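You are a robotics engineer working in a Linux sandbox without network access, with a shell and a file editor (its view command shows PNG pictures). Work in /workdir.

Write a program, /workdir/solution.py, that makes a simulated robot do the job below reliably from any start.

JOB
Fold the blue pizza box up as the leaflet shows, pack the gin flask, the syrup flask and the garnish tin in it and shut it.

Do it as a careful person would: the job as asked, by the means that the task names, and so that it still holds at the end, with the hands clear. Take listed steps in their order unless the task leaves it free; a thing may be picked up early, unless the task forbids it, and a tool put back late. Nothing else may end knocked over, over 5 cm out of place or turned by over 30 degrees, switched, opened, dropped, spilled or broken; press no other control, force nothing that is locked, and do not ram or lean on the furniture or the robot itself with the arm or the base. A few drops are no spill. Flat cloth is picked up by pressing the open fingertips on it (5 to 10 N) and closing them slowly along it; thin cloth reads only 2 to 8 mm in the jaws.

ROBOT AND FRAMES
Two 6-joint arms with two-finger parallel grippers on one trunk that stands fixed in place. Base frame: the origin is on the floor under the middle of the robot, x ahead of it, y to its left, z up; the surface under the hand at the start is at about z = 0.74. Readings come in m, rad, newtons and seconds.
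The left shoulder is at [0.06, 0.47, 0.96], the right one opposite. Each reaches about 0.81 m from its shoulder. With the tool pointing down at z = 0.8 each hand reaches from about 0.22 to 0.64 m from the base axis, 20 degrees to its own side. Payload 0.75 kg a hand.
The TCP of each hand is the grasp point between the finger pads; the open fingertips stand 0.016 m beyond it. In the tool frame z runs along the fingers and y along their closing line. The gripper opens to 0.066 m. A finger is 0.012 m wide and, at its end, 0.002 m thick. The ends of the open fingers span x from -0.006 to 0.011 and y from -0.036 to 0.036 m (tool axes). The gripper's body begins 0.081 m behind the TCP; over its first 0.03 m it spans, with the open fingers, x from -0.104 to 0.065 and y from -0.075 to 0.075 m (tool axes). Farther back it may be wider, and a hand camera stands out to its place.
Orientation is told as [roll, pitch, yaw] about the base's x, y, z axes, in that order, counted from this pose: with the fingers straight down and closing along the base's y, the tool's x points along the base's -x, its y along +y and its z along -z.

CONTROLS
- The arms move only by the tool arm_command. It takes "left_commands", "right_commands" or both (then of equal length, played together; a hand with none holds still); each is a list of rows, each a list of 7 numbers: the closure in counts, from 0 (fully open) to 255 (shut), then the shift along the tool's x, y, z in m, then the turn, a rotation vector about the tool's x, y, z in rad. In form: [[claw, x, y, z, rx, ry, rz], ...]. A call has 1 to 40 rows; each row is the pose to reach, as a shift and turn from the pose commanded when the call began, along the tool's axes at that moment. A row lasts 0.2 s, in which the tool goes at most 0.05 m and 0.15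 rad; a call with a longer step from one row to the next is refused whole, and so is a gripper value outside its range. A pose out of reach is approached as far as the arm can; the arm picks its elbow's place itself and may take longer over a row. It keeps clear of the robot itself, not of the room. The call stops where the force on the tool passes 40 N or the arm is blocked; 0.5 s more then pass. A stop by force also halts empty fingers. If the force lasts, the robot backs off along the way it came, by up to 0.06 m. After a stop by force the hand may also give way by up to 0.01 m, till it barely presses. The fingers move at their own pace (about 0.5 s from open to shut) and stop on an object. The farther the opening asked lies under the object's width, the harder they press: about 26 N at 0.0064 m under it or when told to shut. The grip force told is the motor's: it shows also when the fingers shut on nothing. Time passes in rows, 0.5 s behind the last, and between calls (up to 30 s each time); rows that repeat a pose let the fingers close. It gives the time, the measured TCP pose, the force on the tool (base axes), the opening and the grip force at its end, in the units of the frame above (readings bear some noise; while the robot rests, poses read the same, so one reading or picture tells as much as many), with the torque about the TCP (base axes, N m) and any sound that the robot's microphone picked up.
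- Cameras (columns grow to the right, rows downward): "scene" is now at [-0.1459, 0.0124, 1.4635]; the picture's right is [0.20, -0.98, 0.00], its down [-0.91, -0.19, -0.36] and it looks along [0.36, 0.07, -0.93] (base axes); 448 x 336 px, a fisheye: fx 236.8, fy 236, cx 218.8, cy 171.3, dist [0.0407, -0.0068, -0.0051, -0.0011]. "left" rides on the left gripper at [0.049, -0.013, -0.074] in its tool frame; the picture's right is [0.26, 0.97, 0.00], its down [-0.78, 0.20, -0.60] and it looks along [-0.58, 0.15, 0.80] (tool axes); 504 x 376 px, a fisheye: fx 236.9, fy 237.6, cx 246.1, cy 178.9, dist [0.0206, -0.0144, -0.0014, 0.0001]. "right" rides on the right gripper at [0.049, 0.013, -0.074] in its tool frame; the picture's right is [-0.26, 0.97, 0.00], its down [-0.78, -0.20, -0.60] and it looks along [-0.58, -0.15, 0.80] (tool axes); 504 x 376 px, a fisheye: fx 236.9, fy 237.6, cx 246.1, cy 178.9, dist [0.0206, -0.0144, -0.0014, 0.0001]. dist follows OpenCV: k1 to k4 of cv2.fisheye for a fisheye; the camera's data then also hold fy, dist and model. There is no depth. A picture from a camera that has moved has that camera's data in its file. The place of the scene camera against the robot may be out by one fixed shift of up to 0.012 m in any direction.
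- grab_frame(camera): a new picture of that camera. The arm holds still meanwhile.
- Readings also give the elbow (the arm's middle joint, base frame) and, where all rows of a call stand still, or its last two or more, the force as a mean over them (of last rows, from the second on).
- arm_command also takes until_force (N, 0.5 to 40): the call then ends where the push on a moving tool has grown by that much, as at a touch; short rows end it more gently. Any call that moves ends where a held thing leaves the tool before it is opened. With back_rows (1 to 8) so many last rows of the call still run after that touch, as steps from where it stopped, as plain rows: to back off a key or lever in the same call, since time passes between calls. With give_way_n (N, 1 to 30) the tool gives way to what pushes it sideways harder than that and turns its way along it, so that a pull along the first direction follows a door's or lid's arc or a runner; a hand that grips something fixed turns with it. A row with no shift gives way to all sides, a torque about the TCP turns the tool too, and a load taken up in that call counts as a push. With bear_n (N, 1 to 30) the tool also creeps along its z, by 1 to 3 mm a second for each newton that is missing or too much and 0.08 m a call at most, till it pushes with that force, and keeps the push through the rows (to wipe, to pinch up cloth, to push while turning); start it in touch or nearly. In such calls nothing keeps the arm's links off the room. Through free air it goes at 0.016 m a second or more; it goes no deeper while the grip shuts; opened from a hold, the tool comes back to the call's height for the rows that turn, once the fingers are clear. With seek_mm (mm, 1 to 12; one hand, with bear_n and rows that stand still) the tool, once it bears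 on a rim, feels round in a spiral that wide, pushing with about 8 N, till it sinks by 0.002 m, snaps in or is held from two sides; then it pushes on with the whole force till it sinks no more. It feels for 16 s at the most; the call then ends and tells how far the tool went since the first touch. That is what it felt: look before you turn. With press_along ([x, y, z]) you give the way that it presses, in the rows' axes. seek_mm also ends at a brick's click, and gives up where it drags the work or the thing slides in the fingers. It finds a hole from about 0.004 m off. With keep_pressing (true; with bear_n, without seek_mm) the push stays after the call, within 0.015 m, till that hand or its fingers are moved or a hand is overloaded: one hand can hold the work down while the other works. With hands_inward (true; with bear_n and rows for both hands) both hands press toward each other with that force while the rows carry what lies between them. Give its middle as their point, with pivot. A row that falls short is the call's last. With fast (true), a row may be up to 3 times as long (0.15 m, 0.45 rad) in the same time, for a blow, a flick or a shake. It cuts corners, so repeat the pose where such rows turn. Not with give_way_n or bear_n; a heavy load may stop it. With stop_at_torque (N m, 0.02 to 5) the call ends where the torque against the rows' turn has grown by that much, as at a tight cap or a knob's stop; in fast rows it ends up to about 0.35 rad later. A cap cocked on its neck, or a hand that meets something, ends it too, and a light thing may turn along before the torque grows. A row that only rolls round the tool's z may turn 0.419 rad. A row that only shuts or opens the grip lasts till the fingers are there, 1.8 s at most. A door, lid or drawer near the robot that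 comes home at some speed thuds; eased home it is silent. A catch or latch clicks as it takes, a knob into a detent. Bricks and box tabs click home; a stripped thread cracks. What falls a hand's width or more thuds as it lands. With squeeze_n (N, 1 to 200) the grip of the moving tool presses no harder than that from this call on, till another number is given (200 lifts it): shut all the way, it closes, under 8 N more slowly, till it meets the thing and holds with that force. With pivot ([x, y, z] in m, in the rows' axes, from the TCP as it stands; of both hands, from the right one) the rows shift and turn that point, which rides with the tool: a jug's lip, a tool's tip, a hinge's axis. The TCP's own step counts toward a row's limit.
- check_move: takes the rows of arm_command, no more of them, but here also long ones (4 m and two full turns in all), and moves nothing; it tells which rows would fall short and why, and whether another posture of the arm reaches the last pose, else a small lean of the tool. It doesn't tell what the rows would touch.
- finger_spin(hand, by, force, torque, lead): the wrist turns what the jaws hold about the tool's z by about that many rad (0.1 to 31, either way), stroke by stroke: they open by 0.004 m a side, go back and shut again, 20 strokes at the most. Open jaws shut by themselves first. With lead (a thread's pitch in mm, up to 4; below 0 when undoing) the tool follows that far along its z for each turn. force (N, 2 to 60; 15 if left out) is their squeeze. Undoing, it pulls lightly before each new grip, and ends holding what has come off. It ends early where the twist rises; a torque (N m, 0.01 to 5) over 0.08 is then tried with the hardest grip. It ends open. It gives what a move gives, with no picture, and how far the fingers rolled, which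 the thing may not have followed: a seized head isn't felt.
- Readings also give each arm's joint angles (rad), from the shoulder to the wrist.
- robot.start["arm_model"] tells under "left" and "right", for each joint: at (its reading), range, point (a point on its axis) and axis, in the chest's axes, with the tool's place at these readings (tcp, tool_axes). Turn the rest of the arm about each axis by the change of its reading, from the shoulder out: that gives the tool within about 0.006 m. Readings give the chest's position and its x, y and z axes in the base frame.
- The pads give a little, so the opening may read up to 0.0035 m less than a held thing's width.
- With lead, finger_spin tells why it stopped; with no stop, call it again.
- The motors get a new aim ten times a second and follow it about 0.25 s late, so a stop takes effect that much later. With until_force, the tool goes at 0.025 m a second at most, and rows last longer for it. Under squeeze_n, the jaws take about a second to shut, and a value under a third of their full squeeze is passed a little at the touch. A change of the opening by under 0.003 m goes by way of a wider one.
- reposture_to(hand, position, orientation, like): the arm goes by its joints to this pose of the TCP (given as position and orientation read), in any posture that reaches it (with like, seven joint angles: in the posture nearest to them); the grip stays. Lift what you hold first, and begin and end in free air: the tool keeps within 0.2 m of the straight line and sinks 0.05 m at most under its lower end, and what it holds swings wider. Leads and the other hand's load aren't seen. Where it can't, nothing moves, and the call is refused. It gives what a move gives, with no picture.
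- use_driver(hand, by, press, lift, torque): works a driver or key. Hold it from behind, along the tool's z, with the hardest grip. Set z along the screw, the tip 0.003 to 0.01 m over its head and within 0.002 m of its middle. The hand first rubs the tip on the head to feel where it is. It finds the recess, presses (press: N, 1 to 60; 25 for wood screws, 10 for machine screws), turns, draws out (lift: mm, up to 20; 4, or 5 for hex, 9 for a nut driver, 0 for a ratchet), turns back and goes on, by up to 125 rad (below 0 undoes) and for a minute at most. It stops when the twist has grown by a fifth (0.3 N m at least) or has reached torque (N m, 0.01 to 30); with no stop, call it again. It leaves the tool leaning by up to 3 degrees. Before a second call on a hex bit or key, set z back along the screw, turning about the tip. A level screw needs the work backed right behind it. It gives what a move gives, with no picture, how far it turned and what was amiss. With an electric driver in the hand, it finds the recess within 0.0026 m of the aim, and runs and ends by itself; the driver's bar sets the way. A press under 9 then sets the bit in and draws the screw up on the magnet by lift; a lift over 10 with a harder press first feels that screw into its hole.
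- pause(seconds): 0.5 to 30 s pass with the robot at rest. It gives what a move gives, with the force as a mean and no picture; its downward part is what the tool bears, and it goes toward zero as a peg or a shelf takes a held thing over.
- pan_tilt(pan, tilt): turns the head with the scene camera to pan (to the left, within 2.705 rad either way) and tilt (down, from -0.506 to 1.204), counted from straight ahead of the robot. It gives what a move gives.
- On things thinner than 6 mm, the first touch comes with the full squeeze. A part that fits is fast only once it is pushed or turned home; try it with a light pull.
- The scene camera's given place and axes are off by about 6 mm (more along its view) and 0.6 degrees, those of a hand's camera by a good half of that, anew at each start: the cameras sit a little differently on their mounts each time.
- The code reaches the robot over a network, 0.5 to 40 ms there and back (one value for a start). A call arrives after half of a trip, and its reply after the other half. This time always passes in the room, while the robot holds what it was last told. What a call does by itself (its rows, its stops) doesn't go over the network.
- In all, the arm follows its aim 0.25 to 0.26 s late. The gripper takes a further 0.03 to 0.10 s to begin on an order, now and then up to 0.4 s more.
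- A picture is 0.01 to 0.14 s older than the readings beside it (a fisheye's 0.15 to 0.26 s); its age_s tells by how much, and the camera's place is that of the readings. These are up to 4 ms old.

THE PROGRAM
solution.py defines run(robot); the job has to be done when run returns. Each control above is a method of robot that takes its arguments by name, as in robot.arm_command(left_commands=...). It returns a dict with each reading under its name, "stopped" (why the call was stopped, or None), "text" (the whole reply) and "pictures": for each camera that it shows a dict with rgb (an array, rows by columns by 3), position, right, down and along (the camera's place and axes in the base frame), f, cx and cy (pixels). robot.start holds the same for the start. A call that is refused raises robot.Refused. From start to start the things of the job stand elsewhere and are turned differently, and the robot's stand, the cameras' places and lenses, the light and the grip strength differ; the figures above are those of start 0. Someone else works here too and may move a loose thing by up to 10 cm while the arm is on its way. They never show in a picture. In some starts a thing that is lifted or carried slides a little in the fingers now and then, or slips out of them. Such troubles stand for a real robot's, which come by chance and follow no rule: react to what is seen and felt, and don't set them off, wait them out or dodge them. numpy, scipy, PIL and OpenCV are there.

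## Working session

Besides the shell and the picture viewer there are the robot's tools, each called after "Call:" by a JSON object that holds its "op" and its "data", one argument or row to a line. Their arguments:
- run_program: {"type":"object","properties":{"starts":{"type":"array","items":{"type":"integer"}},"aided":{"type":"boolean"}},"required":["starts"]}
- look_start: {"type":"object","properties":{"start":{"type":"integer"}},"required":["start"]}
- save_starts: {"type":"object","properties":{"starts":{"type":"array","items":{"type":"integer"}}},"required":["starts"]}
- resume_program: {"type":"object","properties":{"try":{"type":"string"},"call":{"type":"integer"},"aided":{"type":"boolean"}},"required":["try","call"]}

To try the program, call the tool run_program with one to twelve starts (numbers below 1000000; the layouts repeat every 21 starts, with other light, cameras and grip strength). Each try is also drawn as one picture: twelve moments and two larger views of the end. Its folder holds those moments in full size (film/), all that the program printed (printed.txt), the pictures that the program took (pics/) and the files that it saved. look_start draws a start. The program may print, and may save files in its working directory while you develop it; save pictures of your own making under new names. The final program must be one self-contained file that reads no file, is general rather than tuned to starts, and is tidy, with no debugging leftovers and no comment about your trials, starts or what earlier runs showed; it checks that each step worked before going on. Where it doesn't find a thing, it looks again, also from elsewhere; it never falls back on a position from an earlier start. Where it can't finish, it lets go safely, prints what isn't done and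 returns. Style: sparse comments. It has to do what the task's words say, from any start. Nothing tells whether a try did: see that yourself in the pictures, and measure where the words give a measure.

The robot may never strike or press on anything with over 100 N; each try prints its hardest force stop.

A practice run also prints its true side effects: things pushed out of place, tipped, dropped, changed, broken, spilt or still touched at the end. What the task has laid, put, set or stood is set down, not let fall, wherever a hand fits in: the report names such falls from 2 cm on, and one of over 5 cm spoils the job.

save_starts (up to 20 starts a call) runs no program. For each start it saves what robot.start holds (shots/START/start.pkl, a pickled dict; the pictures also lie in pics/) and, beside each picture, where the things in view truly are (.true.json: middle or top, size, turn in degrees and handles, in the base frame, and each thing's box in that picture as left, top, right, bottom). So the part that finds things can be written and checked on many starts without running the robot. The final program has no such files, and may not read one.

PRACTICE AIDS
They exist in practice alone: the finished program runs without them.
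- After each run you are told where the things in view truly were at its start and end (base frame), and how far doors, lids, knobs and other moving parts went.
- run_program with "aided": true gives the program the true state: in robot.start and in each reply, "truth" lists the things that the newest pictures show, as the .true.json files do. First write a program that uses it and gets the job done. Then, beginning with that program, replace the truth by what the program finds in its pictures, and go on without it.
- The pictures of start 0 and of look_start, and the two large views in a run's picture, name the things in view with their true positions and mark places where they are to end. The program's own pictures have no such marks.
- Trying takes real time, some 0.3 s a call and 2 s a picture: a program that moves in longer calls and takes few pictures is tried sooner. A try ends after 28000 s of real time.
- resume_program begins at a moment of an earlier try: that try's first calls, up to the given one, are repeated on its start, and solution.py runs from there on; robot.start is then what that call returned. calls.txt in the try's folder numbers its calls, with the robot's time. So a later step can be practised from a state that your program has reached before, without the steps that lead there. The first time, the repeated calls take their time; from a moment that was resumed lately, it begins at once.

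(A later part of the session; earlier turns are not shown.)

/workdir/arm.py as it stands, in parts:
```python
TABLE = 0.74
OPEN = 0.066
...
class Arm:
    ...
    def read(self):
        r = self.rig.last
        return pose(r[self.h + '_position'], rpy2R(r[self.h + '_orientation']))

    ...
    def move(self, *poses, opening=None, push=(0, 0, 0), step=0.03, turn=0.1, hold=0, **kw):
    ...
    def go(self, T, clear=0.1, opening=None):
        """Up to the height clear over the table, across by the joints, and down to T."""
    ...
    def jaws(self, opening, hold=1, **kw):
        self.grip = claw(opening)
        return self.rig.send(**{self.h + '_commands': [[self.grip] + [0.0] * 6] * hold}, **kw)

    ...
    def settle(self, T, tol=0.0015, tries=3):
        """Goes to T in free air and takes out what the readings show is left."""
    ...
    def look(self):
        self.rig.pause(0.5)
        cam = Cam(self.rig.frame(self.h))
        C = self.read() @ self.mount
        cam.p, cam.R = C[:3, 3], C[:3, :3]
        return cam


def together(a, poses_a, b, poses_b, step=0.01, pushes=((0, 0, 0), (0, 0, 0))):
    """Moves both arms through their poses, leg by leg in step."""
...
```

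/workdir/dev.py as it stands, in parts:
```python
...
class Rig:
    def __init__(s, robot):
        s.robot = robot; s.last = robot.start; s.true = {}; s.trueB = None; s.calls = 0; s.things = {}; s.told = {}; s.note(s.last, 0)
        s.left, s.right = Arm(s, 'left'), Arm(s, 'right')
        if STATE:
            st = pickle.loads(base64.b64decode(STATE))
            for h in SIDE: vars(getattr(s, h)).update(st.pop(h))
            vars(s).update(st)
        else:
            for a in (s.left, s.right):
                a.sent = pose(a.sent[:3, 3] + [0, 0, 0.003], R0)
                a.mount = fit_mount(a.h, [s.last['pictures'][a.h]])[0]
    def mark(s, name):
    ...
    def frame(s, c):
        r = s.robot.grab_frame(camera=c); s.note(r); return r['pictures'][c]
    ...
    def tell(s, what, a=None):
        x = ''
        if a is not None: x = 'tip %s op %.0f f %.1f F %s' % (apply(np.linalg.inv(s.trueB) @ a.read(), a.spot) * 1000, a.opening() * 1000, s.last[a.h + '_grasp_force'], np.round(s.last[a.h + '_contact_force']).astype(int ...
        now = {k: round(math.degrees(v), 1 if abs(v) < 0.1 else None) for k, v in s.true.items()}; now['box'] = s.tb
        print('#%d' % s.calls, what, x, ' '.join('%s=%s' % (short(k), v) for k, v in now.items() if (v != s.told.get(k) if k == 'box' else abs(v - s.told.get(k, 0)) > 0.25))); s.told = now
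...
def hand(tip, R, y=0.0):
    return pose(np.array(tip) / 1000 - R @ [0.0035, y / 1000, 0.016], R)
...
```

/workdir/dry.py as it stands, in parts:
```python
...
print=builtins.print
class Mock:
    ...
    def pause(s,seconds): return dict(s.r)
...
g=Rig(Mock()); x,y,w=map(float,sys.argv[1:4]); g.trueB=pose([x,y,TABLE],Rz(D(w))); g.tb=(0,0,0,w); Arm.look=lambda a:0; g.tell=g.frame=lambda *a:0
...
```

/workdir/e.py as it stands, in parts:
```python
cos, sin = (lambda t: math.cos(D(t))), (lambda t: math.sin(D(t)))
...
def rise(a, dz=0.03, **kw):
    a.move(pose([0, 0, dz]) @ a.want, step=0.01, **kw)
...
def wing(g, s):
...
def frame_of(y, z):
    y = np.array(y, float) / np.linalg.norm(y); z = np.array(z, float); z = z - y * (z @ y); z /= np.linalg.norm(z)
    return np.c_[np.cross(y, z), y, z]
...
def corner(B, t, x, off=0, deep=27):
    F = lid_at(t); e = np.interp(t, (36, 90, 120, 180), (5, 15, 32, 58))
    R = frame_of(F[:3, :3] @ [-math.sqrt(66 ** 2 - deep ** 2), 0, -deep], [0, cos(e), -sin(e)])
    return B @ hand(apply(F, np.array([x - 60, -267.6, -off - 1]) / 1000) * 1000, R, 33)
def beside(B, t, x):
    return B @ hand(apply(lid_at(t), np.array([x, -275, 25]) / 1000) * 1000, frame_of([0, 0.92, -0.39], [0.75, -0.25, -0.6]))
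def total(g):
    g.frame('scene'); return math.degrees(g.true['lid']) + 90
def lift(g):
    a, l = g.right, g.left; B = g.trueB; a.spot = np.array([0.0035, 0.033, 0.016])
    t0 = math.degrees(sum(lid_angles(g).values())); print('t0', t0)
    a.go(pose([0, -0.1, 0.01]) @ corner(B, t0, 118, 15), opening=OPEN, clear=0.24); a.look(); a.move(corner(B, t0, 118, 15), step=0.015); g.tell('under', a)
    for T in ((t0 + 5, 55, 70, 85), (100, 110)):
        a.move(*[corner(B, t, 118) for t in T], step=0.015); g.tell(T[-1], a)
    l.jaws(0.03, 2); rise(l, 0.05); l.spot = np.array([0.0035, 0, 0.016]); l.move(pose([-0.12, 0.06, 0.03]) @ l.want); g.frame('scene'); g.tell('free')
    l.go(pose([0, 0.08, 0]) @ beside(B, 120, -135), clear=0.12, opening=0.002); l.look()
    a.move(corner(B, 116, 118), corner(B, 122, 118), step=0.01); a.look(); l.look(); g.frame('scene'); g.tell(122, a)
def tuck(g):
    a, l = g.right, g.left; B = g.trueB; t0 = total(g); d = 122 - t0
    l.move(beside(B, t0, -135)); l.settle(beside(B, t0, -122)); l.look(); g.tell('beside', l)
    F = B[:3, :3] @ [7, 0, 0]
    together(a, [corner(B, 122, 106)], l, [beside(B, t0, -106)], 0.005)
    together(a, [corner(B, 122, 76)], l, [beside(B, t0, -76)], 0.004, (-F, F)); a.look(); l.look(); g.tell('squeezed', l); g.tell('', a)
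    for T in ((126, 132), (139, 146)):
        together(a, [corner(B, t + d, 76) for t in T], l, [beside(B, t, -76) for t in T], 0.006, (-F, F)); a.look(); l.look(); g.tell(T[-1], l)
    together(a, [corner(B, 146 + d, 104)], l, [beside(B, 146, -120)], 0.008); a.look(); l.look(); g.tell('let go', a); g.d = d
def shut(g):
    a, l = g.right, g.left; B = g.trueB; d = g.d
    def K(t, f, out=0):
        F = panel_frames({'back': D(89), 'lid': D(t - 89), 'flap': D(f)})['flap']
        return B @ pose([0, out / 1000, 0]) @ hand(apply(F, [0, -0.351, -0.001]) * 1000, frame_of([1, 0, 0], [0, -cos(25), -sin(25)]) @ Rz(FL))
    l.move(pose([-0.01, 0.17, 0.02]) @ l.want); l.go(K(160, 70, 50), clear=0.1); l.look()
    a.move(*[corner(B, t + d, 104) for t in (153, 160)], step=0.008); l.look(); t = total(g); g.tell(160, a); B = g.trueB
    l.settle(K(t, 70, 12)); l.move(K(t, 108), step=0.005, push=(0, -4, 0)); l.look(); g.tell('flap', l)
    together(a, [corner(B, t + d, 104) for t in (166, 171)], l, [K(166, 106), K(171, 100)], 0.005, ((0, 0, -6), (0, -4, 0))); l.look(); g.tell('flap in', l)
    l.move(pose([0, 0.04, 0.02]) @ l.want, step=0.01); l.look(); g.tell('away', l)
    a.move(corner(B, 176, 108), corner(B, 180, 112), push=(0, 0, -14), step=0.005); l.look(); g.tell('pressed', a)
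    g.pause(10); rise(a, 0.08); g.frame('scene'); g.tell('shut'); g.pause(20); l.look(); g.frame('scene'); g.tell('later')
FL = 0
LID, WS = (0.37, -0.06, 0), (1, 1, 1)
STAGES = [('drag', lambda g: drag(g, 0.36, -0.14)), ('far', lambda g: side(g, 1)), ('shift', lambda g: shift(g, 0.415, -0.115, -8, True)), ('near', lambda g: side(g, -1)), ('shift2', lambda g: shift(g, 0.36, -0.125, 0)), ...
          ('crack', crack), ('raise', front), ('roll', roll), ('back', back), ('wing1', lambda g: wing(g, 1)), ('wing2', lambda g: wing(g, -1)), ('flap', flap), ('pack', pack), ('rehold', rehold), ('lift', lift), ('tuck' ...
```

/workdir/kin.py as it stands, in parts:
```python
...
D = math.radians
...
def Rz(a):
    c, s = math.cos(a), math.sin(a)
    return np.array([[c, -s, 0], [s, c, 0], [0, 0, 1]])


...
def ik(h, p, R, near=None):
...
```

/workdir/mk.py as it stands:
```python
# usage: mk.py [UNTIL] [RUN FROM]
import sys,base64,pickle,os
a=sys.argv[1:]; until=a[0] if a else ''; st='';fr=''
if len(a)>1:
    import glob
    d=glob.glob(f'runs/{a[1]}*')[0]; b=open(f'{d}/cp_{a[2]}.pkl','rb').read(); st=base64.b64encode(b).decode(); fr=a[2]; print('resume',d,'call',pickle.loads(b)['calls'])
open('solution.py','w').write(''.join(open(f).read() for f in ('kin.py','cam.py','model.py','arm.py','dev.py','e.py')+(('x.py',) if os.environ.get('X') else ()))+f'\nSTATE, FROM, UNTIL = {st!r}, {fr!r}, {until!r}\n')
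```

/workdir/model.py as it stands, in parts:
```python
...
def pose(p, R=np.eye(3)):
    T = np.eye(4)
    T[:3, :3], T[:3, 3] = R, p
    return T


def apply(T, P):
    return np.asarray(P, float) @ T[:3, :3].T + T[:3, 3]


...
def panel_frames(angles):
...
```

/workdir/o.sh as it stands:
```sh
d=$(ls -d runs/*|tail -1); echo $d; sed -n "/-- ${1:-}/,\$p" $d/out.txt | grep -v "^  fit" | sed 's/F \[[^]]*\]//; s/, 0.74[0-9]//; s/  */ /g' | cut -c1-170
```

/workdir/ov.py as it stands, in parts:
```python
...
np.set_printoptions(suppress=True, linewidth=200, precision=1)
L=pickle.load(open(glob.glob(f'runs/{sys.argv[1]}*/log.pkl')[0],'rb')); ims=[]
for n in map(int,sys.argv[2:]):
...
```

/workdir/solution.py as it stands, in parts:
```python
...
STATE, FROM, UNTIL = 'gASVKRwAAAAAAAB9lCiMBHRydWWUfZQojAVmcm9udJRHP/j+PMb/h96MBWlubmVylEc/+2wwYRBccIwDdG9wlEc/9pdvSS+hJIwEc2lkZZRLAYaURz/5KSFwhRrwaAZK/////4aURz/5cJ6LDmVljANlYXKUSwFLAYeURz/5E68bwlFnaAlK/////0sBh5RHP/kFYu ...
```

Call:
{"op": "resume_program", "data": {
  "try": "063_start12",
  "call": 360,
  "aided": true
}}

```text
start 12: the program ran to its end; ended at 741 s after 53 calls; force stops 0; side effects: kit lid is still touched; picture: runs/065_start12/film.png
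truly, at the start (base frame, m): blue pizza box middle [0.321, -0.162, 0.741], turned 170.0 degrees; gin flask middle [0.354, 0.23, 0.751], turned 14.0 degrees; blue pizza box inside top [0.32, -0.164, 0.743], turned 170.0 degrees; syrup flask middle [0.596, 0.126, 0.751], turned 80.0 degrees; garnish tin middle [0.452, 0.112, 0.752], turned 22.0 degrees; blue pizza box front wall middle [0.342, -0.041, 0.741], turned to -0.0 degrees (shut 90.0, open 0.0); blue pizza box inner wall middle [0.352, 0.015, 0.741], turned to 0.0 degrees (shut 90.0, open 0.0); blue pizza box wall top middle [0.347, -0.013, 0.741], turned to -0.0 degrees (shut 90.0, open 0.0); blue pizza box left side middle [0.436, -0.182, 0.741], turned to 0.0 degrees (shut 90.0, open 0.0); blue pizza box right side middle [0.205, -0.142, 0.741], turned to -0.0 degrees (shut 90.0, open 0.0); blue pizza box left front ear middle [0.457, -0.062, 0.741], turned to -0.0 degrees (shut 90.0, open 0.0); blue pizza box right front ear middle [0.227, -0.021, 0.741], turned to -0.0 degrees (shut 90.0, open 0.0); blue pizza box back wall middle [0.299, -0.282, 0.741], turned to -0.0 degrees (shut 90.0, open 0.0); blue pizza box left back ear middle [0.415, -0.302, 0.741], turned to 0.0 degrees (shut 90.0, open 0.0); blue pizza box right back ear middle [0.184, -0.262, 0.741], turned to 0.0 degrees (shut 90.0, open 0.0); blue pizza box lid middle [0.279, -0.398, 0.741], turned to 0.0 degrees (shut 90.0, open 0.0)
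truly, at the end (base frame, m): blue pizza box middle [0.362, 0.003, 0.741], turned -147.0 degrees; gin flask middle [0.318, 0.016, 0.754], turned 30.0 degrees; blue pizza box inside top [0.363, 0.001, 0.743], turned -147.0 degrees; syrup flask middle [0.569, 0.031, 0.751], turned 83.0 degrees; garnish tin middle [0.394, -0.042, 0.755], turned 20.0 degrees; blue pizza box left lid wing middle [0.464, 0.027, 0.866], turned to 55.9 degrees (shut 90.0, open 0.0); blue pizza box left back ear middle [0.466, -0.041, 0.767], turned to 89.6 degrees (shut 90.0, open 0.0); blue pizza box lid middle [0.39, -0.04, 0.872], turned to 30.3 degrees (shut 90.0, open 0.0); blue pizza box back wall middle [0.415, -0.078, 0.767], turned to 89.8 degrees (shut 90.0, open 0.0); blue pizza box left side middle [0.439, 0.053, 0.767], turned to 90.1 degrees (shut 90.0, open 0.0); blue pizza box wall top middle [0.311, 0.081, 0.793], turned to 81.4 degrees (shut 90.0, open 0.0); blue pizza box front wall middle [0.309, 0.084, 0.767], turned to 89.5 degrees (shut 90.0, open 0.0); blue pizza box inner wall middle [0.313, 0.078, 0.768], turned to 97.7 degrees (shut 90.0, open 0.0); blue pizza box right back ear middle [0.361, -0.11, 0.766], turned to 89.6 degrees (shut 90.0, open 0.0); blue pizza box right front ear middle [0.26, 0.047, 0.766], turned to 89.6 degrees (shut 90.0, open 0.0); blue pizza box lid flap middle [0.354, 0.016, 0.951], turned to 60.1 degrees (shut 90.0, open 0.0)
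truly, parts that move: blue pizza box front wall turns from 90 (shut) to 0 (open) degrees: -0 at the start, -0 to 90 on the way, 89.5 at the end; blue pizza box inner wall turns from 90 (shut) to 0 (open) degrees: 0 at the start, 0 to 99.5 on the way, 97.7 at the end; blue pizza box wall top turns from 90 (shut) to 0 (open) degrees: -0 at the start, -0 to 81.6 on the way, 81.4 at the end; blue pizza box left side turns from 90 (shut) to 0 (open) degrees: 0 at the start, 0 to 90.1 on the way, 90.1 at the end; blue pizza box right side turns from 90 (shut) to 0 (open) degrees: -0 at the start, -0 to 91.1 on the way, 91 at the end; blue pizza box left front ear turns from 90 (shut) to 0 (open) degrees: -0 at the start, -0 to -0 on the way, -0 at the end; blue pizza box right front ear turns from 90 (shut) to 0 (open) degrees: -0 at the start, -0 to 89.6 on the way, 89.6 at the end; blue pizza box back wall turns from 90 (shut) to 0 (open) degrees: -0 at the start, -0 to 90.5 on the way, 89.8 at the end
```

```bash
cd /workdir && sh o.sh rehold
```

```text
runs/065_start12
-- rehold call 360 t 682
#365 hold tip [ 9.2 85.4 23.3] op 8 f 33.2 inner=99 top=82 box=(0.387, -0.051, -2.0, 0)
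-- lift call 366 t 690
t0 31.877842310082993
#370 under tip [ 63.4 -251.7 79.5] op 66 f 0.0 box=(0.388, -0.051, -3.0, 0)
#371 85 tip [ 60.8 -122.5 169. ] op 66 f 0.1 back=79 e+-=89 e--=89 lid=4.3 box=(0.388, -0.051, -2.0, 0)
#372 110 tip [ 62.3 -63. 165.8] op 66 f 0.6 back=90 e+-=90 e--=90 lid=15
#376 free inner=98 top=81
#385 122 tip [ 61.6 -56.6 156.2] op 66 f 0.2 lid=19 box=(0.386, -0.038, 2.0, 0)
-- tuck call 385 t 717
#391 beside tip [-124.3 -30.2 165.1] op 2 f 0.0 lid=18 box=(0.388, -0.036, 4.0, 0)
#397 squeezed tip [-50.7 -58. 168.4] op 3 f 0.1 back=86 e+-=89 e--=89 lid=12 box=(0.352, 0.002, 20.0, 0)
#397 tip [ 20.9 -86.5 153.7] op 66 f 0.0 
#402 132 tip [-44.2 -21.8 136.3] op 3 f 0.1 back=90 e+-=90 e--=90 lid=21 w-=55 flap=71 box=(0.352, 0.008, 24.0, 0)
#407 146 tip [-45.5 8.2 107.9] op 3 f 0.0 back=88 lid=41 flap=62 box=(0.36, 0.001, 32.0, 0)
#412 let go tip [ 46.1 -65.7 97.4] op 66 f 0.4 back=90 lid=30 flap=60 box=(0.362, 0.003, 33.0, 0)
-- shut call 412 t 739
FAILED the left hand cannot reach [0.3 0.1 0.9]
```

```bash
cd /workdir && python3 - <<'EOF'
s=open('e.py').read()
s=s.replace("""    l.go(pose([0, 0.08, 0]) @ beside(B, 120, -135), clear=0.12, opening=0.002); l.look()
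    a.move(corner(B, 116, 118), corner(B, 122, 118), step=0.01); a.look(); l.look(); g.frame('scene'); g.tell(122, a)
""","""    l.go(pose([0, 0.08, 0]) @ beside(B, 112, -135), clear=0.12, opening=0.002); l.look(); a.look(); g.frame('scene'); g.tell('ready', a)
""").replace("(100, 110)):\n        a.move(*[corner(B, t, 118) for t in T], step=0.015)","(100, 110, 116)):\n        a.move(*[corner(B, t, 118) for t in T], step=0.015)")
i=s.index("def tuck(g):"); j=s.index("FL = 0")
s=s[:i]+'''def tuck(g):
    a, l = g.right, g.left; B = g.trueB; t0 = total(g)
    off = (np.linalg.inv(B) @ a.want)[:3, 3] - corner(np.eye(4), t0, 118)[:3, 3]; print('off', off * 1000)
    g.off = off = pose(off * [0, 1, 1])
    C = lambda t, x: corner(B @ off, t, x)
    l.move(beside(B, t0, -135)); l.settle(beside(B, t0, -122)); l.look(); g.tell('beside', l)
    def F(t, side, down): return B[:3, :3] @ ([side, 0, 0] + down * np.array([0, cos(t), -sin(t)]))
    together(a, [C(t0, 108)], l, [beside(B, t0, -106)], 0.005)
    together(a, [C(t0, 78)], l, [beside(B, t0, -78)], 0.004, (F(t0, -7, 0), F(t0, 7, 0))); a.look(); l.look(); g.tell('squeezed', l); g.tell('', a)
    for T in ((118, 124), (130, 135), (140, 146)):
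        together(a, [C(t, 78) for t in T], l, [beside(B, t, -78) for t in T], 0.006, (F(T[0], -7, 2), F(T[0], 7, 2))); a.look(); l.look(); g.tell(T[-1], l)
    together(a, [C(146, 104)], l, [beside(B, 146, -120)], 0.008); a.look(); l.look(); g.tell('let go', a)
def shut(g):
    a, l = g.right, g.left; B = g.trueB; C = lambda t, x: corner(B @ g.off, t, x)
    def K(t, f, out=0):
        F = panel_frames({'back': D(89), 'lid': D(t - 89), 'flap': D(f)})['flap']
        return B @ pose([0, out / 1000, 0]) @ hand(apply(F, [0, -0.351, -0.001]) * 1000, frame_of([1, 0, 0], [0, -cos(25), -sin(25)]) @ Rz(FL))
    l.move(pose([-0.01, 0.15, 0.02]) @ l.want); l.go(K(160, 70, 50), clear=0.1); l.look()
    a.move(*[C(t, 104) for t in (153, 160)], step=0.008); l.look(); t = total(g); g.tell(160, a)
    l.settle(K(t, 70, 12)); l.move(K(t, 108), step=0.005, push=(0, -4, 0)); l.look(); g.tell('flap', l)
    together(a, [C(t, 104) for t in (166, 171)], l, [K(166, 106), K(171, 100)], 0.005, ((0, 0, -6), (0, -4, 0))); l.look(); g.tell('flap in', l)
    l.move(pose([0, 0.04, 0.02]) @ l.want, step=0.01); l.look(); g.tell('away', l)
    a.move(C(176, 108), C(180, 112), push=(0, 0, -14), step=0.005); l.look(); g.tell('pressed', a)
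    g.pause(10); rise(a, 0.08); g.frame('scene'); g.tell('shut'); g.pause(20); l.look(); g.frame('scene'); g.tell('later')
'''+s[j:]
open('e.py','w').write(s)
EOF
SET="g.true['lid']=D(0)
def total(g): return 112 if 'x' not in g.things and not g.things.update(x=1) else 160" python3 dry.py 0.385 -0.05 0 back lift tuck shut | tail -9; python3 mk.py end 065 lift
```

```text
   left 0.534 [ 1.02  0.39  1.18 -1.18  0.92  1.09] [ 1.5   0.85  1.81 -0.2   1.17  2.45]
   right 0.548 [-0.28  0.78  1.08  1.1   1.46 -2.85] [ 0.41  0.88  1.61  1.27  1.75 -1.73]
off [ 0.07  7.71 -3.75]
tuck ok 
   left 0.504 [ 1.38  0.6   1.37 -1.29  0.81  2.19] [ 1.51  0.64  1.69 -1.07  1.    2.54]
   right 0.565 [ 0.41  0.74  0.93  0.96  1.29 -1.88] [ 0.56  0.98  1.34  1.16  1.44 -1.4 ]
shut ok 
   left 0.410 [ 0.52  0.21  1.85 -1.47  0.81 -2.54] [1.45 0.71 2.32 1.87 0.92 2.85]
   right 0.588 [ 0.57  1.02  0.69  0.73  1.3  -1.25] [ 0.6   1.14  0.86  0.88  1.42 -0.94]
resume runs/065_start12 call 366
```

Call:
{"op": "resume_program", "data": {
  "try": "065_start12",
  "call": 366,
  "aided": true
}}

```text
start 12: the program ran to its end; ended at 753 s after 55 calls; force stops 0; side effects: kit lid is still touched; picture: runs/066_start12/film.png
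truly, at the start (base frame, m): blue pizza box middle [0.321, -0.162, 0.741], turned 170.0 degrees; gin flask middle [0.354, 0.23, 0.751], turned 14.0 degrees; blue pizza box inside top [0.32, -0.164, 0.743], turned 170.0 degrees; syrup flask middle [0.596, 0.126, 0.751], turned 80.0 degrees; garnish tin middle [0.452, 0.112, 0.752], turned 22.0 degrees; blue pizza box front wall middle [0.342, -0.041, 0.741], turned to -0.0 degrees (shut 90.0, open 0.0); blue pizza box inner wall middle [0.352, 0.015, 0.741], turned to 0.0 degrees (shut 90.0, open 0.0); blue pizza box wall top middle [0.347, -0.013, 0.741], turned to -0.0 degrees (shut 90.0, open 0.0); blue pizza box left side middle [0.436, -0.182, 0.741], turned to 0.0 degrees (shut 90.0, open 0.0); blue pizza box right side middle [0.205, -0.142, 0.741], turned to -0.0 degrees (shut 90.0, open 0.0); blue pizza box left front ear middle [0.457, -0.062, 0.741], turned to -0.0 degrees (shut 90.0, open 0.0); blue pizza box right front ear middle [0.227, -0.021, 0.741], turned to -0.0 degrees (shut 90.0, open 0.0); blue pizza box back wall middle [0.299, -0.282, 0.741], turned to -0.0 degrees (shut 90.0, open 0.0); blue pizza box left back ear middle [0.415, -0.302, 0.741], turned to 0.0 degrees (shut 90.0, open 0.0); blue pizza box right back ear middle [0.184, -0.262, 0.741], turned to 0.0 degrees (shut 90.0, open 0.0); blue pizza box lid middle [0.279, -0.398, 0.741], turned to 0.0 degrees (shut 90.0, open 0.0)
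truly, at the end (base frame, m): blue pizza box middle [0.375, -0.028, 0.741], turned -165.0 degrees; gin flask middle [0.338, -0.001, 0.754], turned 12.0 degrees; blue pizza box inside top [0.375, -0.029, 0.743], turned -165.0 degrees; syrup flask middle [0.569, 0.031, 0.751], turned 83.0 degrees; garnish tin middle [0.391, -0.079, 0.755], turned 2.0 degrees; blue pizza box left lid wing middle [0.476, -0.024, 0.855], turned to 53.7 degrees (shut 90.0, open 0.0); blue pizza box wall top middle [0.35, 0.062, 0.793], turned to 81.4 degrees (shut 90.0, open 0.0); blue pizza box lid middle [0.385, -0.064, 0.863], turned to 39.2 degrees (shut 90.0, open 0.0); blue pizza box left side middle [0.463, -0.003, 0.767], turned to 89.9 degrees (shut 90.0, open 0.0); blue pizza box left back ear middle [0.46, -0.101, 0.767], turned to 90.0 degrees (shut 90.0, open 0.0); blue pizza box front wall middle [0.349, 0.066, 0.767], turned to 89.5 degrees (shut 90.0, open 0.0); blue pizza box lid flap middle [0.364, 0.012, 0.929], turned to 63.4 degrees (shut 90.0, open 0.0); blue pizza box back wall middle [0.4, -0.121, 0.767], turned to 90.5 degrees (shut 90.0, open 0.0); blue pizza box right back ear middle [0.339, -0.134, 0.766], turned to 90.0 degrees (shut 90.0, open 0.0); blue pizza box right lid wing middle [0.284, -0.078, 0.857], turned to 45.2 degrees (shut 90.0, open 0.0); blue pizza box right side middle [0.287, -0.052, 0.767], turned to 91.0 degrees (shut 90.0, open 0.0)
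truly, parts that move: blue pizza box front wall turns from 90 (shut) to 0 (open) degrees: -0 at the start, -0 to 89.8 on the way, 89.5 at the end; blue pizza box inner wall turns from 90 (shut) to 0 (open) degrees: 0 at the start, 0 to 98.9 on the way, 97.7 at the end; blue pizza box wall top turns from 90 (shut) to 0 (open) degrees: -0 at the start, -0 to 81.6 on the way, 81.4 at the end; blue pizza box left side turns from 90 (shut) to 0 (open) degrees: 0 at the start, 0 to 90.1 on the way, 89.9 at the end; blue pizza box right side turns from 90 (shut) to 0 (open) degrees: -0 at the start, -0 to 91.1 on the way, 91 at the end; blue pizza box left front ear turns from 90 (shut) to 0 (open) degrees: -0 at the start, -0 to -0 on the way, -0 at the end; blue pizza box right front ear turns from 90 (shut) to 0 (open) degrees: -0 at the start, -0 to 89.6 on the way, 89.6 at the end; blue pizza box back wall turns from 90 (shut) to 0 (open) degrees: -0 at the start, -0 to 90.5 on the way, 90.5 at the end
```

```bash
cd /workdir && sh o.sh lift
```

```text
runs/066_start12
-- lift call 366 t 690
t0 31.877842310082993
#370 under tip [ 63.2 -251.7 78.9] op 66 f 0.0 box=(0.388, -0.051, -3.0, 0)
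#371 85 tip [ 60.3 -122.4 168.6] op 66 f 0.2 back=79 e+-=89 e--=89 lid=4.3 box=(0.388, -0.051, -2.0, 0)
#372 116 tip [ 62.7 -51.8 161.8] op 66 f 0.3 back=90 e+-=90 lid=21
#376 free inner=98 top=81
#382 ready tip [ 63. -49.9 160.7] op 66 f 0.5 lid=22
-- tuck call 382 t 715
off [-0.9 8.7 -4.2]
#390 beside tip [-127.8 -24.8 161.1] op 3 f 0.1 e--=90 lid=20 w-=57 box=(0.391, -0.049, 0.0, 0)
#396 squeezed tip [-53.8 -35.3 163.2] op 2 f 0.0 back=88 lid=15 w+=58 box=(0.366, -0.029, 8.0, 0)
#396 tip [ 27. -73.4 160.2] op 66 f 0.0 
#401 124 tip [-48.9 -13.3 143.4] op 3 f 0.1 back=90 lid=23 w+=56 w-=56 box=(0.366, -0.028, 8.0, 0)
#406 135 tip [-48. 4. 125.3] op 2 f 0.0 lid=34 w-=50 flap=69 box=(0.367, -0.027, 10.0, 0)
#411 146 tip [-48.6 21.7 100.6] op 2 f 0.0 lid=45 w-=47 flap=64 box=(0.371, -0.029, 13.0, 0)
#416 let go tip [ 56.1 -34.9 116.8] op 66 f 0.6 lid=39 w+=54 w-=45 flap=63 box=(0.375, -0.028, 15.0, 0)
-- shut call 416 t 741
FAILED the right hand cannot reach [0.4 0. 0.8]
```

```bash
cd /workdir && ls runs/066_start12/pics | tr '\n' ' '; cat > pv.py <<'EOF'
# usage: pv.py run scale cols call... : pictures from log.pkl by call number
import sys,glob,pickle,cv2,numpy as np
L=pickle.load(open(glob.glob(f'runs/{sys.argv[1]}*/log.pkl')[0],'rb')); K=float(sys.argv[2]); cols=int(sys.argv[3]); ims=[]
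P=[(e['call'],h,p) for e in L for h,p in e['r'].get('pictures',{}).items()]
if len(sys.argv)<5: print(' '.join('%d%s'%(c,h[0]) for c,h,p in P)); sys.exit()
for n in sys.argv[4:]:
    c,h,p=[x for x in P if x[0]==int(n)][-1]; im=np.asarray(p['rgb'])[...,::-1]
    im=(255*(im/255.)**.8).astype(np.uint8)
    if h!='scene': im=cv2.rotate(im,cv2.ROTATE_180)
    im=cv2.resize(im,(int(504*K),int(376*K)),interpolation=cv2.INTER_CUBIC); cv2.putText(im,'%d %s'%(c,h),(3,16),0,.5,(0,255,255),1); ims.append(im)
while len(ims)%cols: ims.append(ims[0]*0)
cv2.imwrite('v/a.png',np.vstack([np.hstack(ims[i:i+cols]) for i in range(0,len(ims),cols)]))
EOF
echo; python3 pv.py 066 1 2
```

```text
426_scene.json 426_scene.png 429_right.json 429_right.png 436_scene.json 436_scene.png 439_left.json 439_left.png 441_right.json 441_right.png 442_scene.json 442_scene.png 443_scene.json 443_scene.png 450_left.json 450_left.png 454_right.json 454_right.png 456_left.json 456_left.png 459_right.json 459_right.png 461_left.json 461_left.png 464_right.json 464_right.png 466_left.json 466_left.png 469_right.json 469_right.png 471_left.json 471_left.png 474_right.json 474_right.png 476_left.json 476_left.png 482_left.json 482_left.png 
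0s 369r 376s 379l 381r 382s 383s 390l 394r 396l 399r 401l 404r 406l 409r 411l 414r 416l 421l
```

```bash
cd /workdir && python3 pv.py 066 1 3 379 390 396 381 394 382
```

```text
(no output)
```

View /workdir/v/a.png

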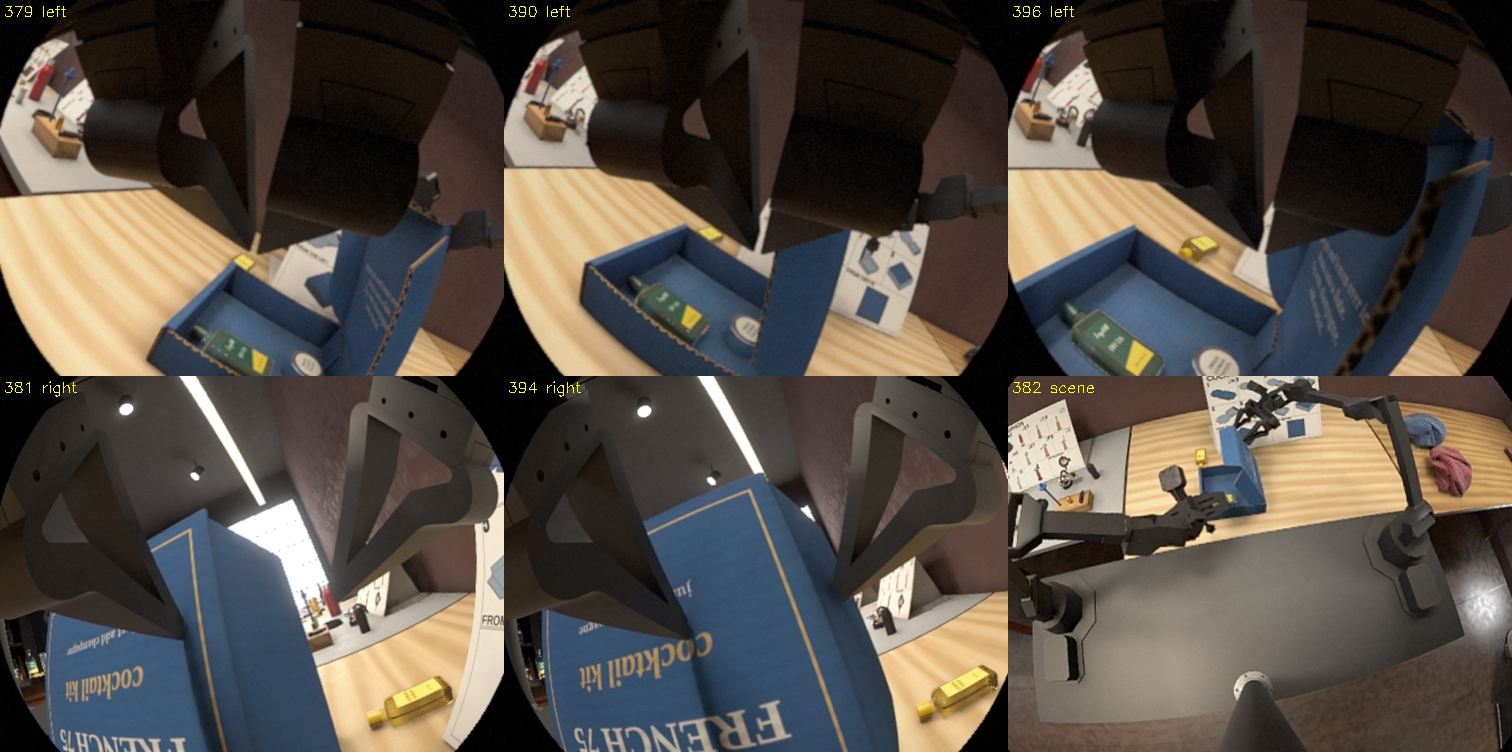

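```bash
cd /workdir
python3 - <<'EOF'
s=open('e.py').read()
i=s.index("def beside(B, t, x):"); j=s.index("def total(g)")
s=s[:i]+'''def beside(B, t, x=0, out=0):
    F = panel_frames({'back': D(90), 'lid': D(t - 90), ('wing', -1): D(99)})['wing', -1]; z = np.array([sin(44), cos(44), 0])
    return B @ pose([x / 1000, 0, 0]) @ F @ hand(np.array([-105, -276, 1.5]) - out * z, frame_of([0, 0, 1], z))
'''+s[j:]
s=s.replace("l.move(pose([-0.12, 0.06, 0.03]) @ l.want); g.frame('scene'); g.tell('free')\n    l.go(pose([0, 0.08, 0]) @ beside(B, 112, -135), clear=0.12, opening=0.002)","l.move(pose([-0.06, 0.07, 0.02]) @ l.want); g.frame('scene'); g.tell('free')\n    l.go(beside(B, 112, -18, 100), clear=0.12, opening=OPEN)")
i=s.index("    l.move(beside(B, t0, -135))"); j=s.index("def shut(g)")
s=s[:i]+'''    l.settle(beside(B, t0, -18, 60)); l.look(); l.move(beside(B, t0, -18), step=0.01); l.look(); g.tell('beside', l)
    l.move(beside(B, t0, -18), opening=0.02, hold=2); l.move(beside(B, t0, -11), beside(B, t0, 0), opening=[0.01, 0], step=0.004, hold=3); a.look(); g.tell('pinched', l)
    def F(t, side, down): return B[:3, :3] @ ([side, 0, 0] + down * np.array([0, cos(t), -sin(t)]))
    together(a, [C(t0, 106)], l, [beside(B, t0)], 0.005, (F(t0, -2, 0), F(t0, 2, 0)))
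    together(a, [C(t0, 78)], l, [beside(B, t0)], 0.004, (F(t0, -8, 0), F(t0, 8, 0))); a.look(); g.frame('scene'); g.tell('squeezed', l); g.tell('', a)
    for T in ((118, 124), (130, 135), (139, 144)):
        together(a, [C(t, 78) for t in T], l, [beside(B, t) for t in T], 0.006, (F(T[0], -8, 0), F(T[0], 8, 2))); a.look(); g.frame('scene'); g.tell(T[-1], l)
    together(a, [C(144, 104)], l, [beside(B, 144)], 0.008); l.jaws(0.025, 2); l.move(beside(B, 144, 0, 50), beside(B, 144, 0, 100) , opening=[0.025, OPEN], step=0.015); a.look(); l.look(); g.tell('let go', a)
'''+s[j:]
s=s.replace("l.move(pose([-0.01, 0.15, 0.02]) @ l.want); l.go(K(160, 70, 50), clear=0.1); l.look()","l.move(K(160, 70, 50)); l.look()")
open('e.py','w').write(s)
EOF
SET="g.true['lid']=D(0)
def total(g): return 112 if 'x' not in g.things and not g.things.update(x=1) else 160" python3 dry.py 0.385 -0.05 0 back lift tuck shut | tail -9; python3 mk.py end 065 lift
```

```text
   right 0.548 [-0.28  0.78  1.08  1.1   1.46 -2.85] [ 0.41  0.88  1.61  1.27  1.75 -1.73]
off [ 0.07  7.71 -3.75]
tuck the left hand cannot reach [0.31 0.08 0.84] [30, 861, 425] ["raise Failed('the %s hand cannot reach %s' % (self.h, np.round(poses[-1][:3, 3],"]

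   left 0.446 [ 0.83  0.38  1.68  1.71  0.66 -2.96] [ 0.97  0.89  1.9   2.29  1.43 -2.19]
   right 0.564 [ 0.41  0.74  0.95  0.97  1.29 -1.88] [ 0.56  0.97  1.34  1.16  1.43 -1.42]
shut ok 
   left 0.410 [ 0.52  0.55  1.85  1.75  0.84 -2.54] [ 0.65  0.71  2.    1.87  0.92 -2.43]
   right 0.588 [ 0.57  1.02  0.69  0.73  1.3  -1.25] [ 0.6   1.14  0.86  0.88  1.42 -0.94]
resume runs/065_start12 call 366
```

```bash
cd /workdir && sed -n '/^def lid_at/,/^FL = /p' e.py && cat > t.py <<'EOF'
src=''.join(open(f).read() for f in ('kin.py','cam.py','model.py','arm.py','dev.py','e.py'))+"\nSTATE=FROM=UNTIL=''\n"
exec(src); print=builtins.print
np.set_printoptions(precision=2)
for B in (pose([0.385,-0.05,TABLE]),pose([0.37,-0.08,TABLE]),pose([0.38,-0.07,TABLE],Rz(D(8)))):
  for t,o in ((112,100),(112,0),(130,0),(144,0),(144,100)):
    U=beside(B,t,0,o); print(t,o,U[:3,3]*1000,U[:3,2], ik('left',U[:3,3],U[:3,:3]))
EOF
python3 t.py
```

```text
def lid_at(t):
    bend = min(6, max(0, t - 36) / 7)
    return panel_frames({'back': D(min(90, t - bend)), 'lid': D(max(bend, t - 90))})['lid']
def corner(B, t, x, off=0, deep=27):
    F = lid_at(t); e = np.interp(t, (36, 90, 120, 180), (5, 15, 32, 58))
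    R = frame_of(F[:3, :3] @ [-math.sqrt(66 ** 2 - deep ** 2), 0, -deep], [0, cos(e), -sin(e)])
    return B @ hand(apply(F, np.array([x - 60, -267.6, -off - 1]) / 1000) * 1000, R, 33)
def beside(B, t, x=0, out=0):
    F = panel_frames({'back': D(90), 'lid': D(t - 90), ('wing', -1): D(99)})['wing', -1]; z = np.array([sin(44), cos(44), 0])
    return B @ pose([x / 1000, 0, 0]) @ F @ hand(np.array([-105, -276, 1.5]) - out * z, frame_of([0, 0, 1], z))
def total(g):
    g.frame('scene'); return math.degrees(g.true['lid']) + 90
def lift(g):
    a, l = g.right, g.left; B = g.trueB; a.spot = np.array([0.0035, 0.033, 0.016])
    t0 = math.degrees(sum(lid_angles(g).values())); print('t0', t0)
    a.go(pose([0, -0.1, 0.01]) @ corner(B, t0, 118, 15), opening=OPEN, clear=0.24); a.look(); a.move(corner(B, t0, 118, 15), step=0.015); g.tell('under', a)
    for T in ((t0 + 5, 55, 70, 85), (100, 110, 116)):
        a.move(*[corner(B, t, 118) for t in T], step=0.015); g.tell(T[-1], a)
    l.jaws(0.03, 2); rise(l, 0.05); l.spot = np.array([0.0035, 0, 0.016]); l.move(pose([-0.06, 0.07, 0.02]) @ l.want); g.frame('scene'); g.tell('free')
    l.go(beside(B, 112, -18, 100), clear=0.12, opening=OPEN); l.look(); a.look(); g.frame('scene'); g.tell('ready', a)
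def tuck(g):
    a, l = g.right, g.left; B = g.trueB; t0 = total(g)
    off = (np.linalg.inv(B) @ a.want)[:3, 3] - corner(np.eye(4), t0, 118)[:3, 3]; print('off', off * 1000)
    g.off = off = pose(off * [0, 1, 1])
    C = lambda t, x: corner(B @ off, t, x)
    l.settle(beside(B, t0, -18, 60)); l.look(); l.move(beside(B, t0, -18), step=0.01); l.look(); g.tell('beside', l)
    l.move(beside(B, t0, -18), opening=0.02, hold=2); l.move(beside(B, t0, -11), beside(B, t0, 0), opening=[0.01, 0], step=0.004, hold=3); a.look(); g.tell('pinched', l)
    def F(t, side, down): return B[:3, :3] @ ([side, 0, 0] + down * np.array([0, cos(t), -sin(t)]))
    together(a, [C(t0, 106)], l, [beside(B, t0)], 0.005, (F(t0, -2, 0), F(t0, 2, 0)))
    together(a, [C(t0, 78)], l, [beside(B, t0)], 0.004, (F(t0, -8, 0), F(t0, 8, 0))); a.look(); g.frame('scene'); g.tell('squeezed', l); g.tell('', a)
    for T in ((118, 124), (130, 135), (139, 144)):
        together(a, [C(t, 78) for t in T], l, [beside(B, t) for t in T], 0.006, (F(T[0], -8, 0), F(T[0], 8, 2))); a.look(); g.frame('scene'); g.tell(T[-1], l)
    together(a, [C(144, 104)], l, [beside(B, 144)], 0.008); l.jaws(0.025, 2); l.move(beside(B, 144, 0, 50), beside(B, 144, 0, 100) , opening=[0.025, OPEN], step=0.015); a.look(); l.look(); g.tell('let go', a)
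def shut(g):
    a, l = g.right, g.left; B = g.trueB; C = lambda t, x: corner(B @ g.off, t, x)
    def K(t, f, out=0):
        F = panel_frames({'back': D(89), 'lid': D(t - 89), 'flap': D(f)})['flap']
        return B @ pose([0, out / 1000, 0]) @ hand(apply(F, [0, -0.351, -0.001]) * 1000, frame_of([1, 0, 0], [0, -cos(25), -sin(25)]) @ Rz(FL))
    l.move(K(160, 70, 50)); l.look()
    a.move(*[C(t, 104) for t in (153, 160)], step=0.008); l.look(); t = total(g); g.tell(160, a)
    l.settle(K(t, 70, 12)); l.move(K(t, 108), step=0.005, push=(0, -4, 0)); l.look(); g.tell('flap', l)
    together(a, [C(t, 104) for t in (166, 171)], l, [K(166, 106), K(171, 100)], 0.005, ((0, 0, -6), (0, -4, 0))); l.look(); g.tell('flap in', l)
    l.move(pose([0, 0.04, 0.02]) @ l.want, step=0.01); l.look(); g.tell('away', l)
    a.move(C(176, 108), C(180, 112), push=(0, 0, -14), step=0.005); l.look(); g.tell('pressed', a)
    g.pause(10); rise(a, 0.08); g.frame('scene'); g.tell('shut'); g.pause(20); l.look(); g.frame('scene'); g.tell('later')
FL = 0
112 100 [313.26  21.92 955.66] [-0.11 -0.91 -0.41] [ 0.77  0.32  1.93  1.61  0.81 -2.19]
112 0 [302.39 -68.64 914.66] [-0.11 -0.91 -0.41] [ 0.93  0.56  1.68  1.72  0.68 -2.19]
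130 0 [302.39 -34.73 884.63] [-0.11 -0.99 -0.11] [ 0.86  0.69  1.86  2.17  1.08 -2.76]
144 0 [302.39 -15.79 854.85] [-0.11 -0.99  0.13] [ 0.83  0.89  1.84  2.29  1.43 -2.96]
144 100 [313.26  82.74 841.63] [-0.11 -0.99  0.13] [ 0.61  0.87  2.05  2.08  1.6  -3.07]
112 100 [298.26  -8.08 955.66] [-0.11 -0.91 -0.41] [ 0.85  0.35  1.89  1.65  0.75 -2.17]
112 0 [287.39 -98.64 914.66] [-0.11 -0.91 -0.41] [ 1.    0.6   1.6   1.72  0.63 -2.14]
130 0 [287.39 -64.73 884.63] [-0.11 -0.99 -0.11] [ 0.93  0.71  1.79  2.23  1.02 -2.75]
144 0 [287.39 -45.79 854.85] [-0.11 -0.99  0.13] [ 0.91  0.91  1.78  2.36  1.38 -2.95]
144 100 [298.26  52.74 841.63] [-0.11 -0.99  0.13] [ 0.7   0.88  2.02  2.18  1.57 -3.07]
112 100 [298.95  -8.76 955.66] [ 0.02 -0.91 -0.41] [ 0.9   0.3   1.95  1.83  0.61 -2.25]
112 0 [300.79 -99.95 914.66] [ 0.02 -0.91 -0.41] [ 1.02  0.58  1.63  1.88  0.5  -2.22]
130 0 [296.07 -66.38 884.63] [ 0.03 -0.99 -0.11] [ 0.97  0.69  1.84  2.43  0.97 -2.86]
144 0 [293.43 -47.62 854.85] [ 0.03 -0.99  0.13] [ 0.95  0.89  1.83  2.54  1.36 -3.04]
144 100 [290.48  51.46 841.63] [ 0.03 -0.99  0.13] [0.78 0.86 2.12 2.39 1.58 3.13]
```

```bash
cd /workdir && python3 - <<'EOF'
s=open('e.py').read()
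s=s.replace("z = np.array([sin(44), cos(44), 0])","z = np.array([sin(37), cos(37), 0])").replace("np.array([-105, -276, 1.5]) - out * z","np.array([-107, -266, 1.5]) - out * z")
s=s.replace("(139, 144)):","(138, 141)):").replace("C(144, 104)], l, [beside(B, 144)]","C(141, 104)], l, [beside(B, 141)]").replace("beside(B, 144, 0, 50), beside(B, 144, 0, 100) ,","beside(B, 141, 0, 50), beside(B, 141, 0, 115),")
s=s.replace("beside(B, 112, -18, 100)","beside(B, 112, -18, 110)")
open('e.py','w').write(s)
EOF
SET="g.true['lid']=D(0)
def total(g): return 112 if 'x' not in g.things and not g.things.update(x=1) else 160" python3 dry.py 0.385 -0.05 0 back lift tuck shut | tail -7; python3 mk.py end 065 lift
```

```text
off [ 0.07  7.71 -3.75]
tuck ok 
   left 0.457 [ 0.59  0.37  1.63  1.48  0.58 -2.99] [ 0.99  0.79  2.14  2.25  1.39 -1.96]
   right 0.562 [ 0.41  0.74  0.97  0.98  1.3  -1.88] [ 0.55  0.95  1.34  1.16  1.43 -1.45]
shut ok 
   left 0.410 [ 0.52  0.55  1.85  1.75  0.84 -2.54] [ 0.65  0.71  2.    1.87  0.92 -2.43]
   right 0.588 [ 0.57  1.02  0.69  0.73  1.3  -1.25] [ 0.6   1.14  0.86  0.88  1.42 -0.94]
resume runs/065_start12 call 366
```

Call:
{"op": "resume_program", "data": {
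  "try": "065_start12",
  "call": 366,
  "aided": true
}}

```text
start 12: the program ran to its end; ended at 751 s after 56 calls; force stops 0; side effects: kit lid is still touched; picture: runs/067_start12/film.png
truly, at the start (base frame, m): blue pizza box middle [0.321, -0.162, 0.741], turned 170.0 degrees; gin flask middle [0.354, 0.23, 0.751], turned 14.0 degrees; blue pizza box inside top [0.32, -0.164, 0.743], turned 170.0 degrees; syrup flask middle [0.596, 0.126, 0.751], turned 80.0 degrees; garnish tin middle [0.452, 0.112, 0.752], turned 22.0 degrees; blue pizza box front wall middle [0.342, -0.041, 0.741], turned to -0.0 degrees (shut 90.0, open 0.0); blue pizza box inner wall middle [0.352, 0.015, 0.741], turned to 0.0 degrees (shut 90.0, open 0.0); blue pizza box wall top middle [0.347, -0.013, 0.741], turned to -0.0 degrees (shut 90.0, open 0.0); blue pizza box left side middle [0.436, -0.182, 0.741], turned to 0.0 degrees (shut 90.0, open 0.0); blue pizza box right side middle [0.205, -0.142, 0.741], turned to -0.0 degrees (shut 90.0, open 0.0); blue pizza box left front ear middle [0.457, -0.062, 0.741], turned to -0.0 degrees (shut 90.0, open 0.0); blue pizza box right front ear middle [0.227, -0.021, 0.741], turned to -0.0 degrees (shut 90.0, open 0.0); blue pizza box back wall middle [0.299, -0.282, 0.741], turned to -0.0 degrees (shut 90.0, open 0.0); blue pizza box left back ear middle [0.415, -0.302, 0.741], turned to 0.0 degrees (shut 90.0, open 0.0); blue pizza box right back ear middle [0.184, -0.262, 0.741], turned to 0.0 degrees (shut 90.0, open 0.0); blue pizza box lid middle [0.279, -0.398, 0.741], turned to 0.0 degrees (shut 90.0, open 0.0)
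truly, at the end (base frame, m): blue pizza box middle [0.371, -0.026, 0.741], turned -168.0 degrees; gin flask middle [0.332, 0.001, 0.754], turned 10.0 degrees; blue pizza box inside top [0.371, -0.028, 0.743], turned -168.0 degrees; syrup flask middle [0.569, 0.031, 0.751], turned 83.0 degrees; garnish tin middle [0.381, -0.079, 0.755], turned -2.0 degrees; blue pizza box left lid wing middle [0.473, -0.035, 0.862], turned to 55.9 degrees (shut 90.0, open 0.0); blue pizza box wall top middle [0.352, 0.065, 0.793], turned to 81.4 degrees (shut 90.0, open 0.0); blue pizza box lid middle [0.38, -0.07, 0.868], turned to 33.9 degrees (shut 90.0, open 0.0); blue pizza box front wall middle [0.351, 0.069, 0.767], turned to 89.5 degrees (shut 90.0, open 0.0); blue pizza box left back ear middle [0.451, -0.105, 0.767], turned to 90.0 degrees (shut 90.0, open 0.0); blue pizza box left side middle [0.46, -0.008, 0.767], turned to 90.1 degrees (shut 90.0, open 0.0); blue pizza box lid flap middle [0.365, 0.001, 0.94], turned to 66.4 degrees (shut 90.0, open 0.0); blue pizza box back wall middle [0.39, -0.121, 0.767], turned to 90.5 degrees (shut 90.0, open 0.0); blue pizza box right back ear middle [0.328, -0.13, 0.766], turned to 90.0 degrees (shut 90.0, open 0.0); blue pizza box right lid wing middle [0.28, -0.074, 0.862], turned to 56.5 degrees (shut 90.0, open 0.0); blue pizza box right side middle [0.282, -0.045, 0.767], turned to 91.0 degrees (shut 90.0, open 0.0)
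truly, parts that move: blue pizza box front wall turns from 90 (shut) to 0 (open) degrees: -0 at the start, -0 to 89.8 on the way, 89.5 at the end; blue pizza box inner wall turns from 90 (shut) to 0 (open) degrees: 0 at the start, 0 to 98.9 on the way, 97.7 at the end; blue pizza box wall top turns from 90 (shut) to 0 (open) degrees: -0 at the start, -0 to 81.6 on the way, 81.4 at the end; blue pizza box left side turns from 90 (shut) to 0 (open) degrees: 0 at the start, 0 to 90.1 on the way, 90.1 at the end; blue pizza box right side turns from 90 (shut) to 0 (open) degrees: -0 at the start, -0 to 91.1 on the way, 91 at the end; blue pizza box left front ear turns from 90 (shut) to 0 (open) degrees: -0 at the start, -0 to -0 on the way, -0 at the end; blue pizza box right front ear turns from 90 (shut) to 0 (open) degrees: -0 at the start, -0 to -0 on the way, -0 at the end; blue pizza box back wall turns from 90 (shut) to 0 (open) degrees: -0 at the start, -0 to 90.5 on the way, 90.5 at the end
```

```bash
cd /workdir && sh o.sh lift; python3 pv.py 067 1 2
```

```text
runs/067_start12
-- lift call 366 t 690
t0 31.877842310082993
#370 under tip [ 63.5 -251.8 79.5] op 66 f 0.0 box=(0.388, -0.051, -3.0, 0)
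#371 85 tip [ 60.7 -122.4 169.3] op 66 f 0.0 back=79 e+-=89 lid=4.4 box=(0.388, -0.051, -2.0, 0)
#372 116 tip [ 62.7 -51.4 161.6] op 66 f 0.2 back=90 e+-=90 lid=21
#376 free inner=98 top=81
#382 ready tip [ 63. -49.7 160.7] op 66 f 0.6 e--=90 lid=22
-- tuck call 382 t 717
off [-0.9 8.3 -4. ]
#391 beside tip [-99.7 -30.4 154.8] op 66 f 0.0 lid=18 flap=67 box=(0.384, -0.047, 2.0, 0)
#395 pinched tip [-93. -28.5 154.2] op 0 f 26.0 back=89 lid=16 w-=57 flap=66 box=(0.393, -0.043, 6.0, 0)
#400 squeezed tip [-47.9 -41.6 158. ] op 0 f 25.3 back=88 box=(0.363, -0.03, 8.0, 0)
#400 tip [ 28.1 -72.5 160.4] op 66 f 0.4 
#404 124 tip [-50.1 -20.7 137.6] op 0 f 25.6 back=90 lid=24 box=(0.363, -0.029, 8.0, 0)
#408 135 tip [-50.2 -6.2 120.8] op 0 f 25.9 lid=35 w-=56 box=(0.364, -0.029, 9.0, 0)
#412 141 tip [-47.3 0.9 111.5] op 0 f 25.8 lid=42
#419 let go tip [ 59.6 -42. 124.5] op 66 f 0.3 lid=34 box=(0.371, -0.026, 12.0, 0)
-- shut call 419 t 748
FAILED the right hand cannot reach [0.4 0. 0.8]
0s 369r 376s 379l 381r 382s 383s 388l 391l 395r 399r 400s 403r 404s 407r 408s 411r 412s 417r 419l 422l
```

```bash
cd /workdir && python3 pv.py 067 1 3 379 388 391 382 400 395
```

```text
(no output)
```

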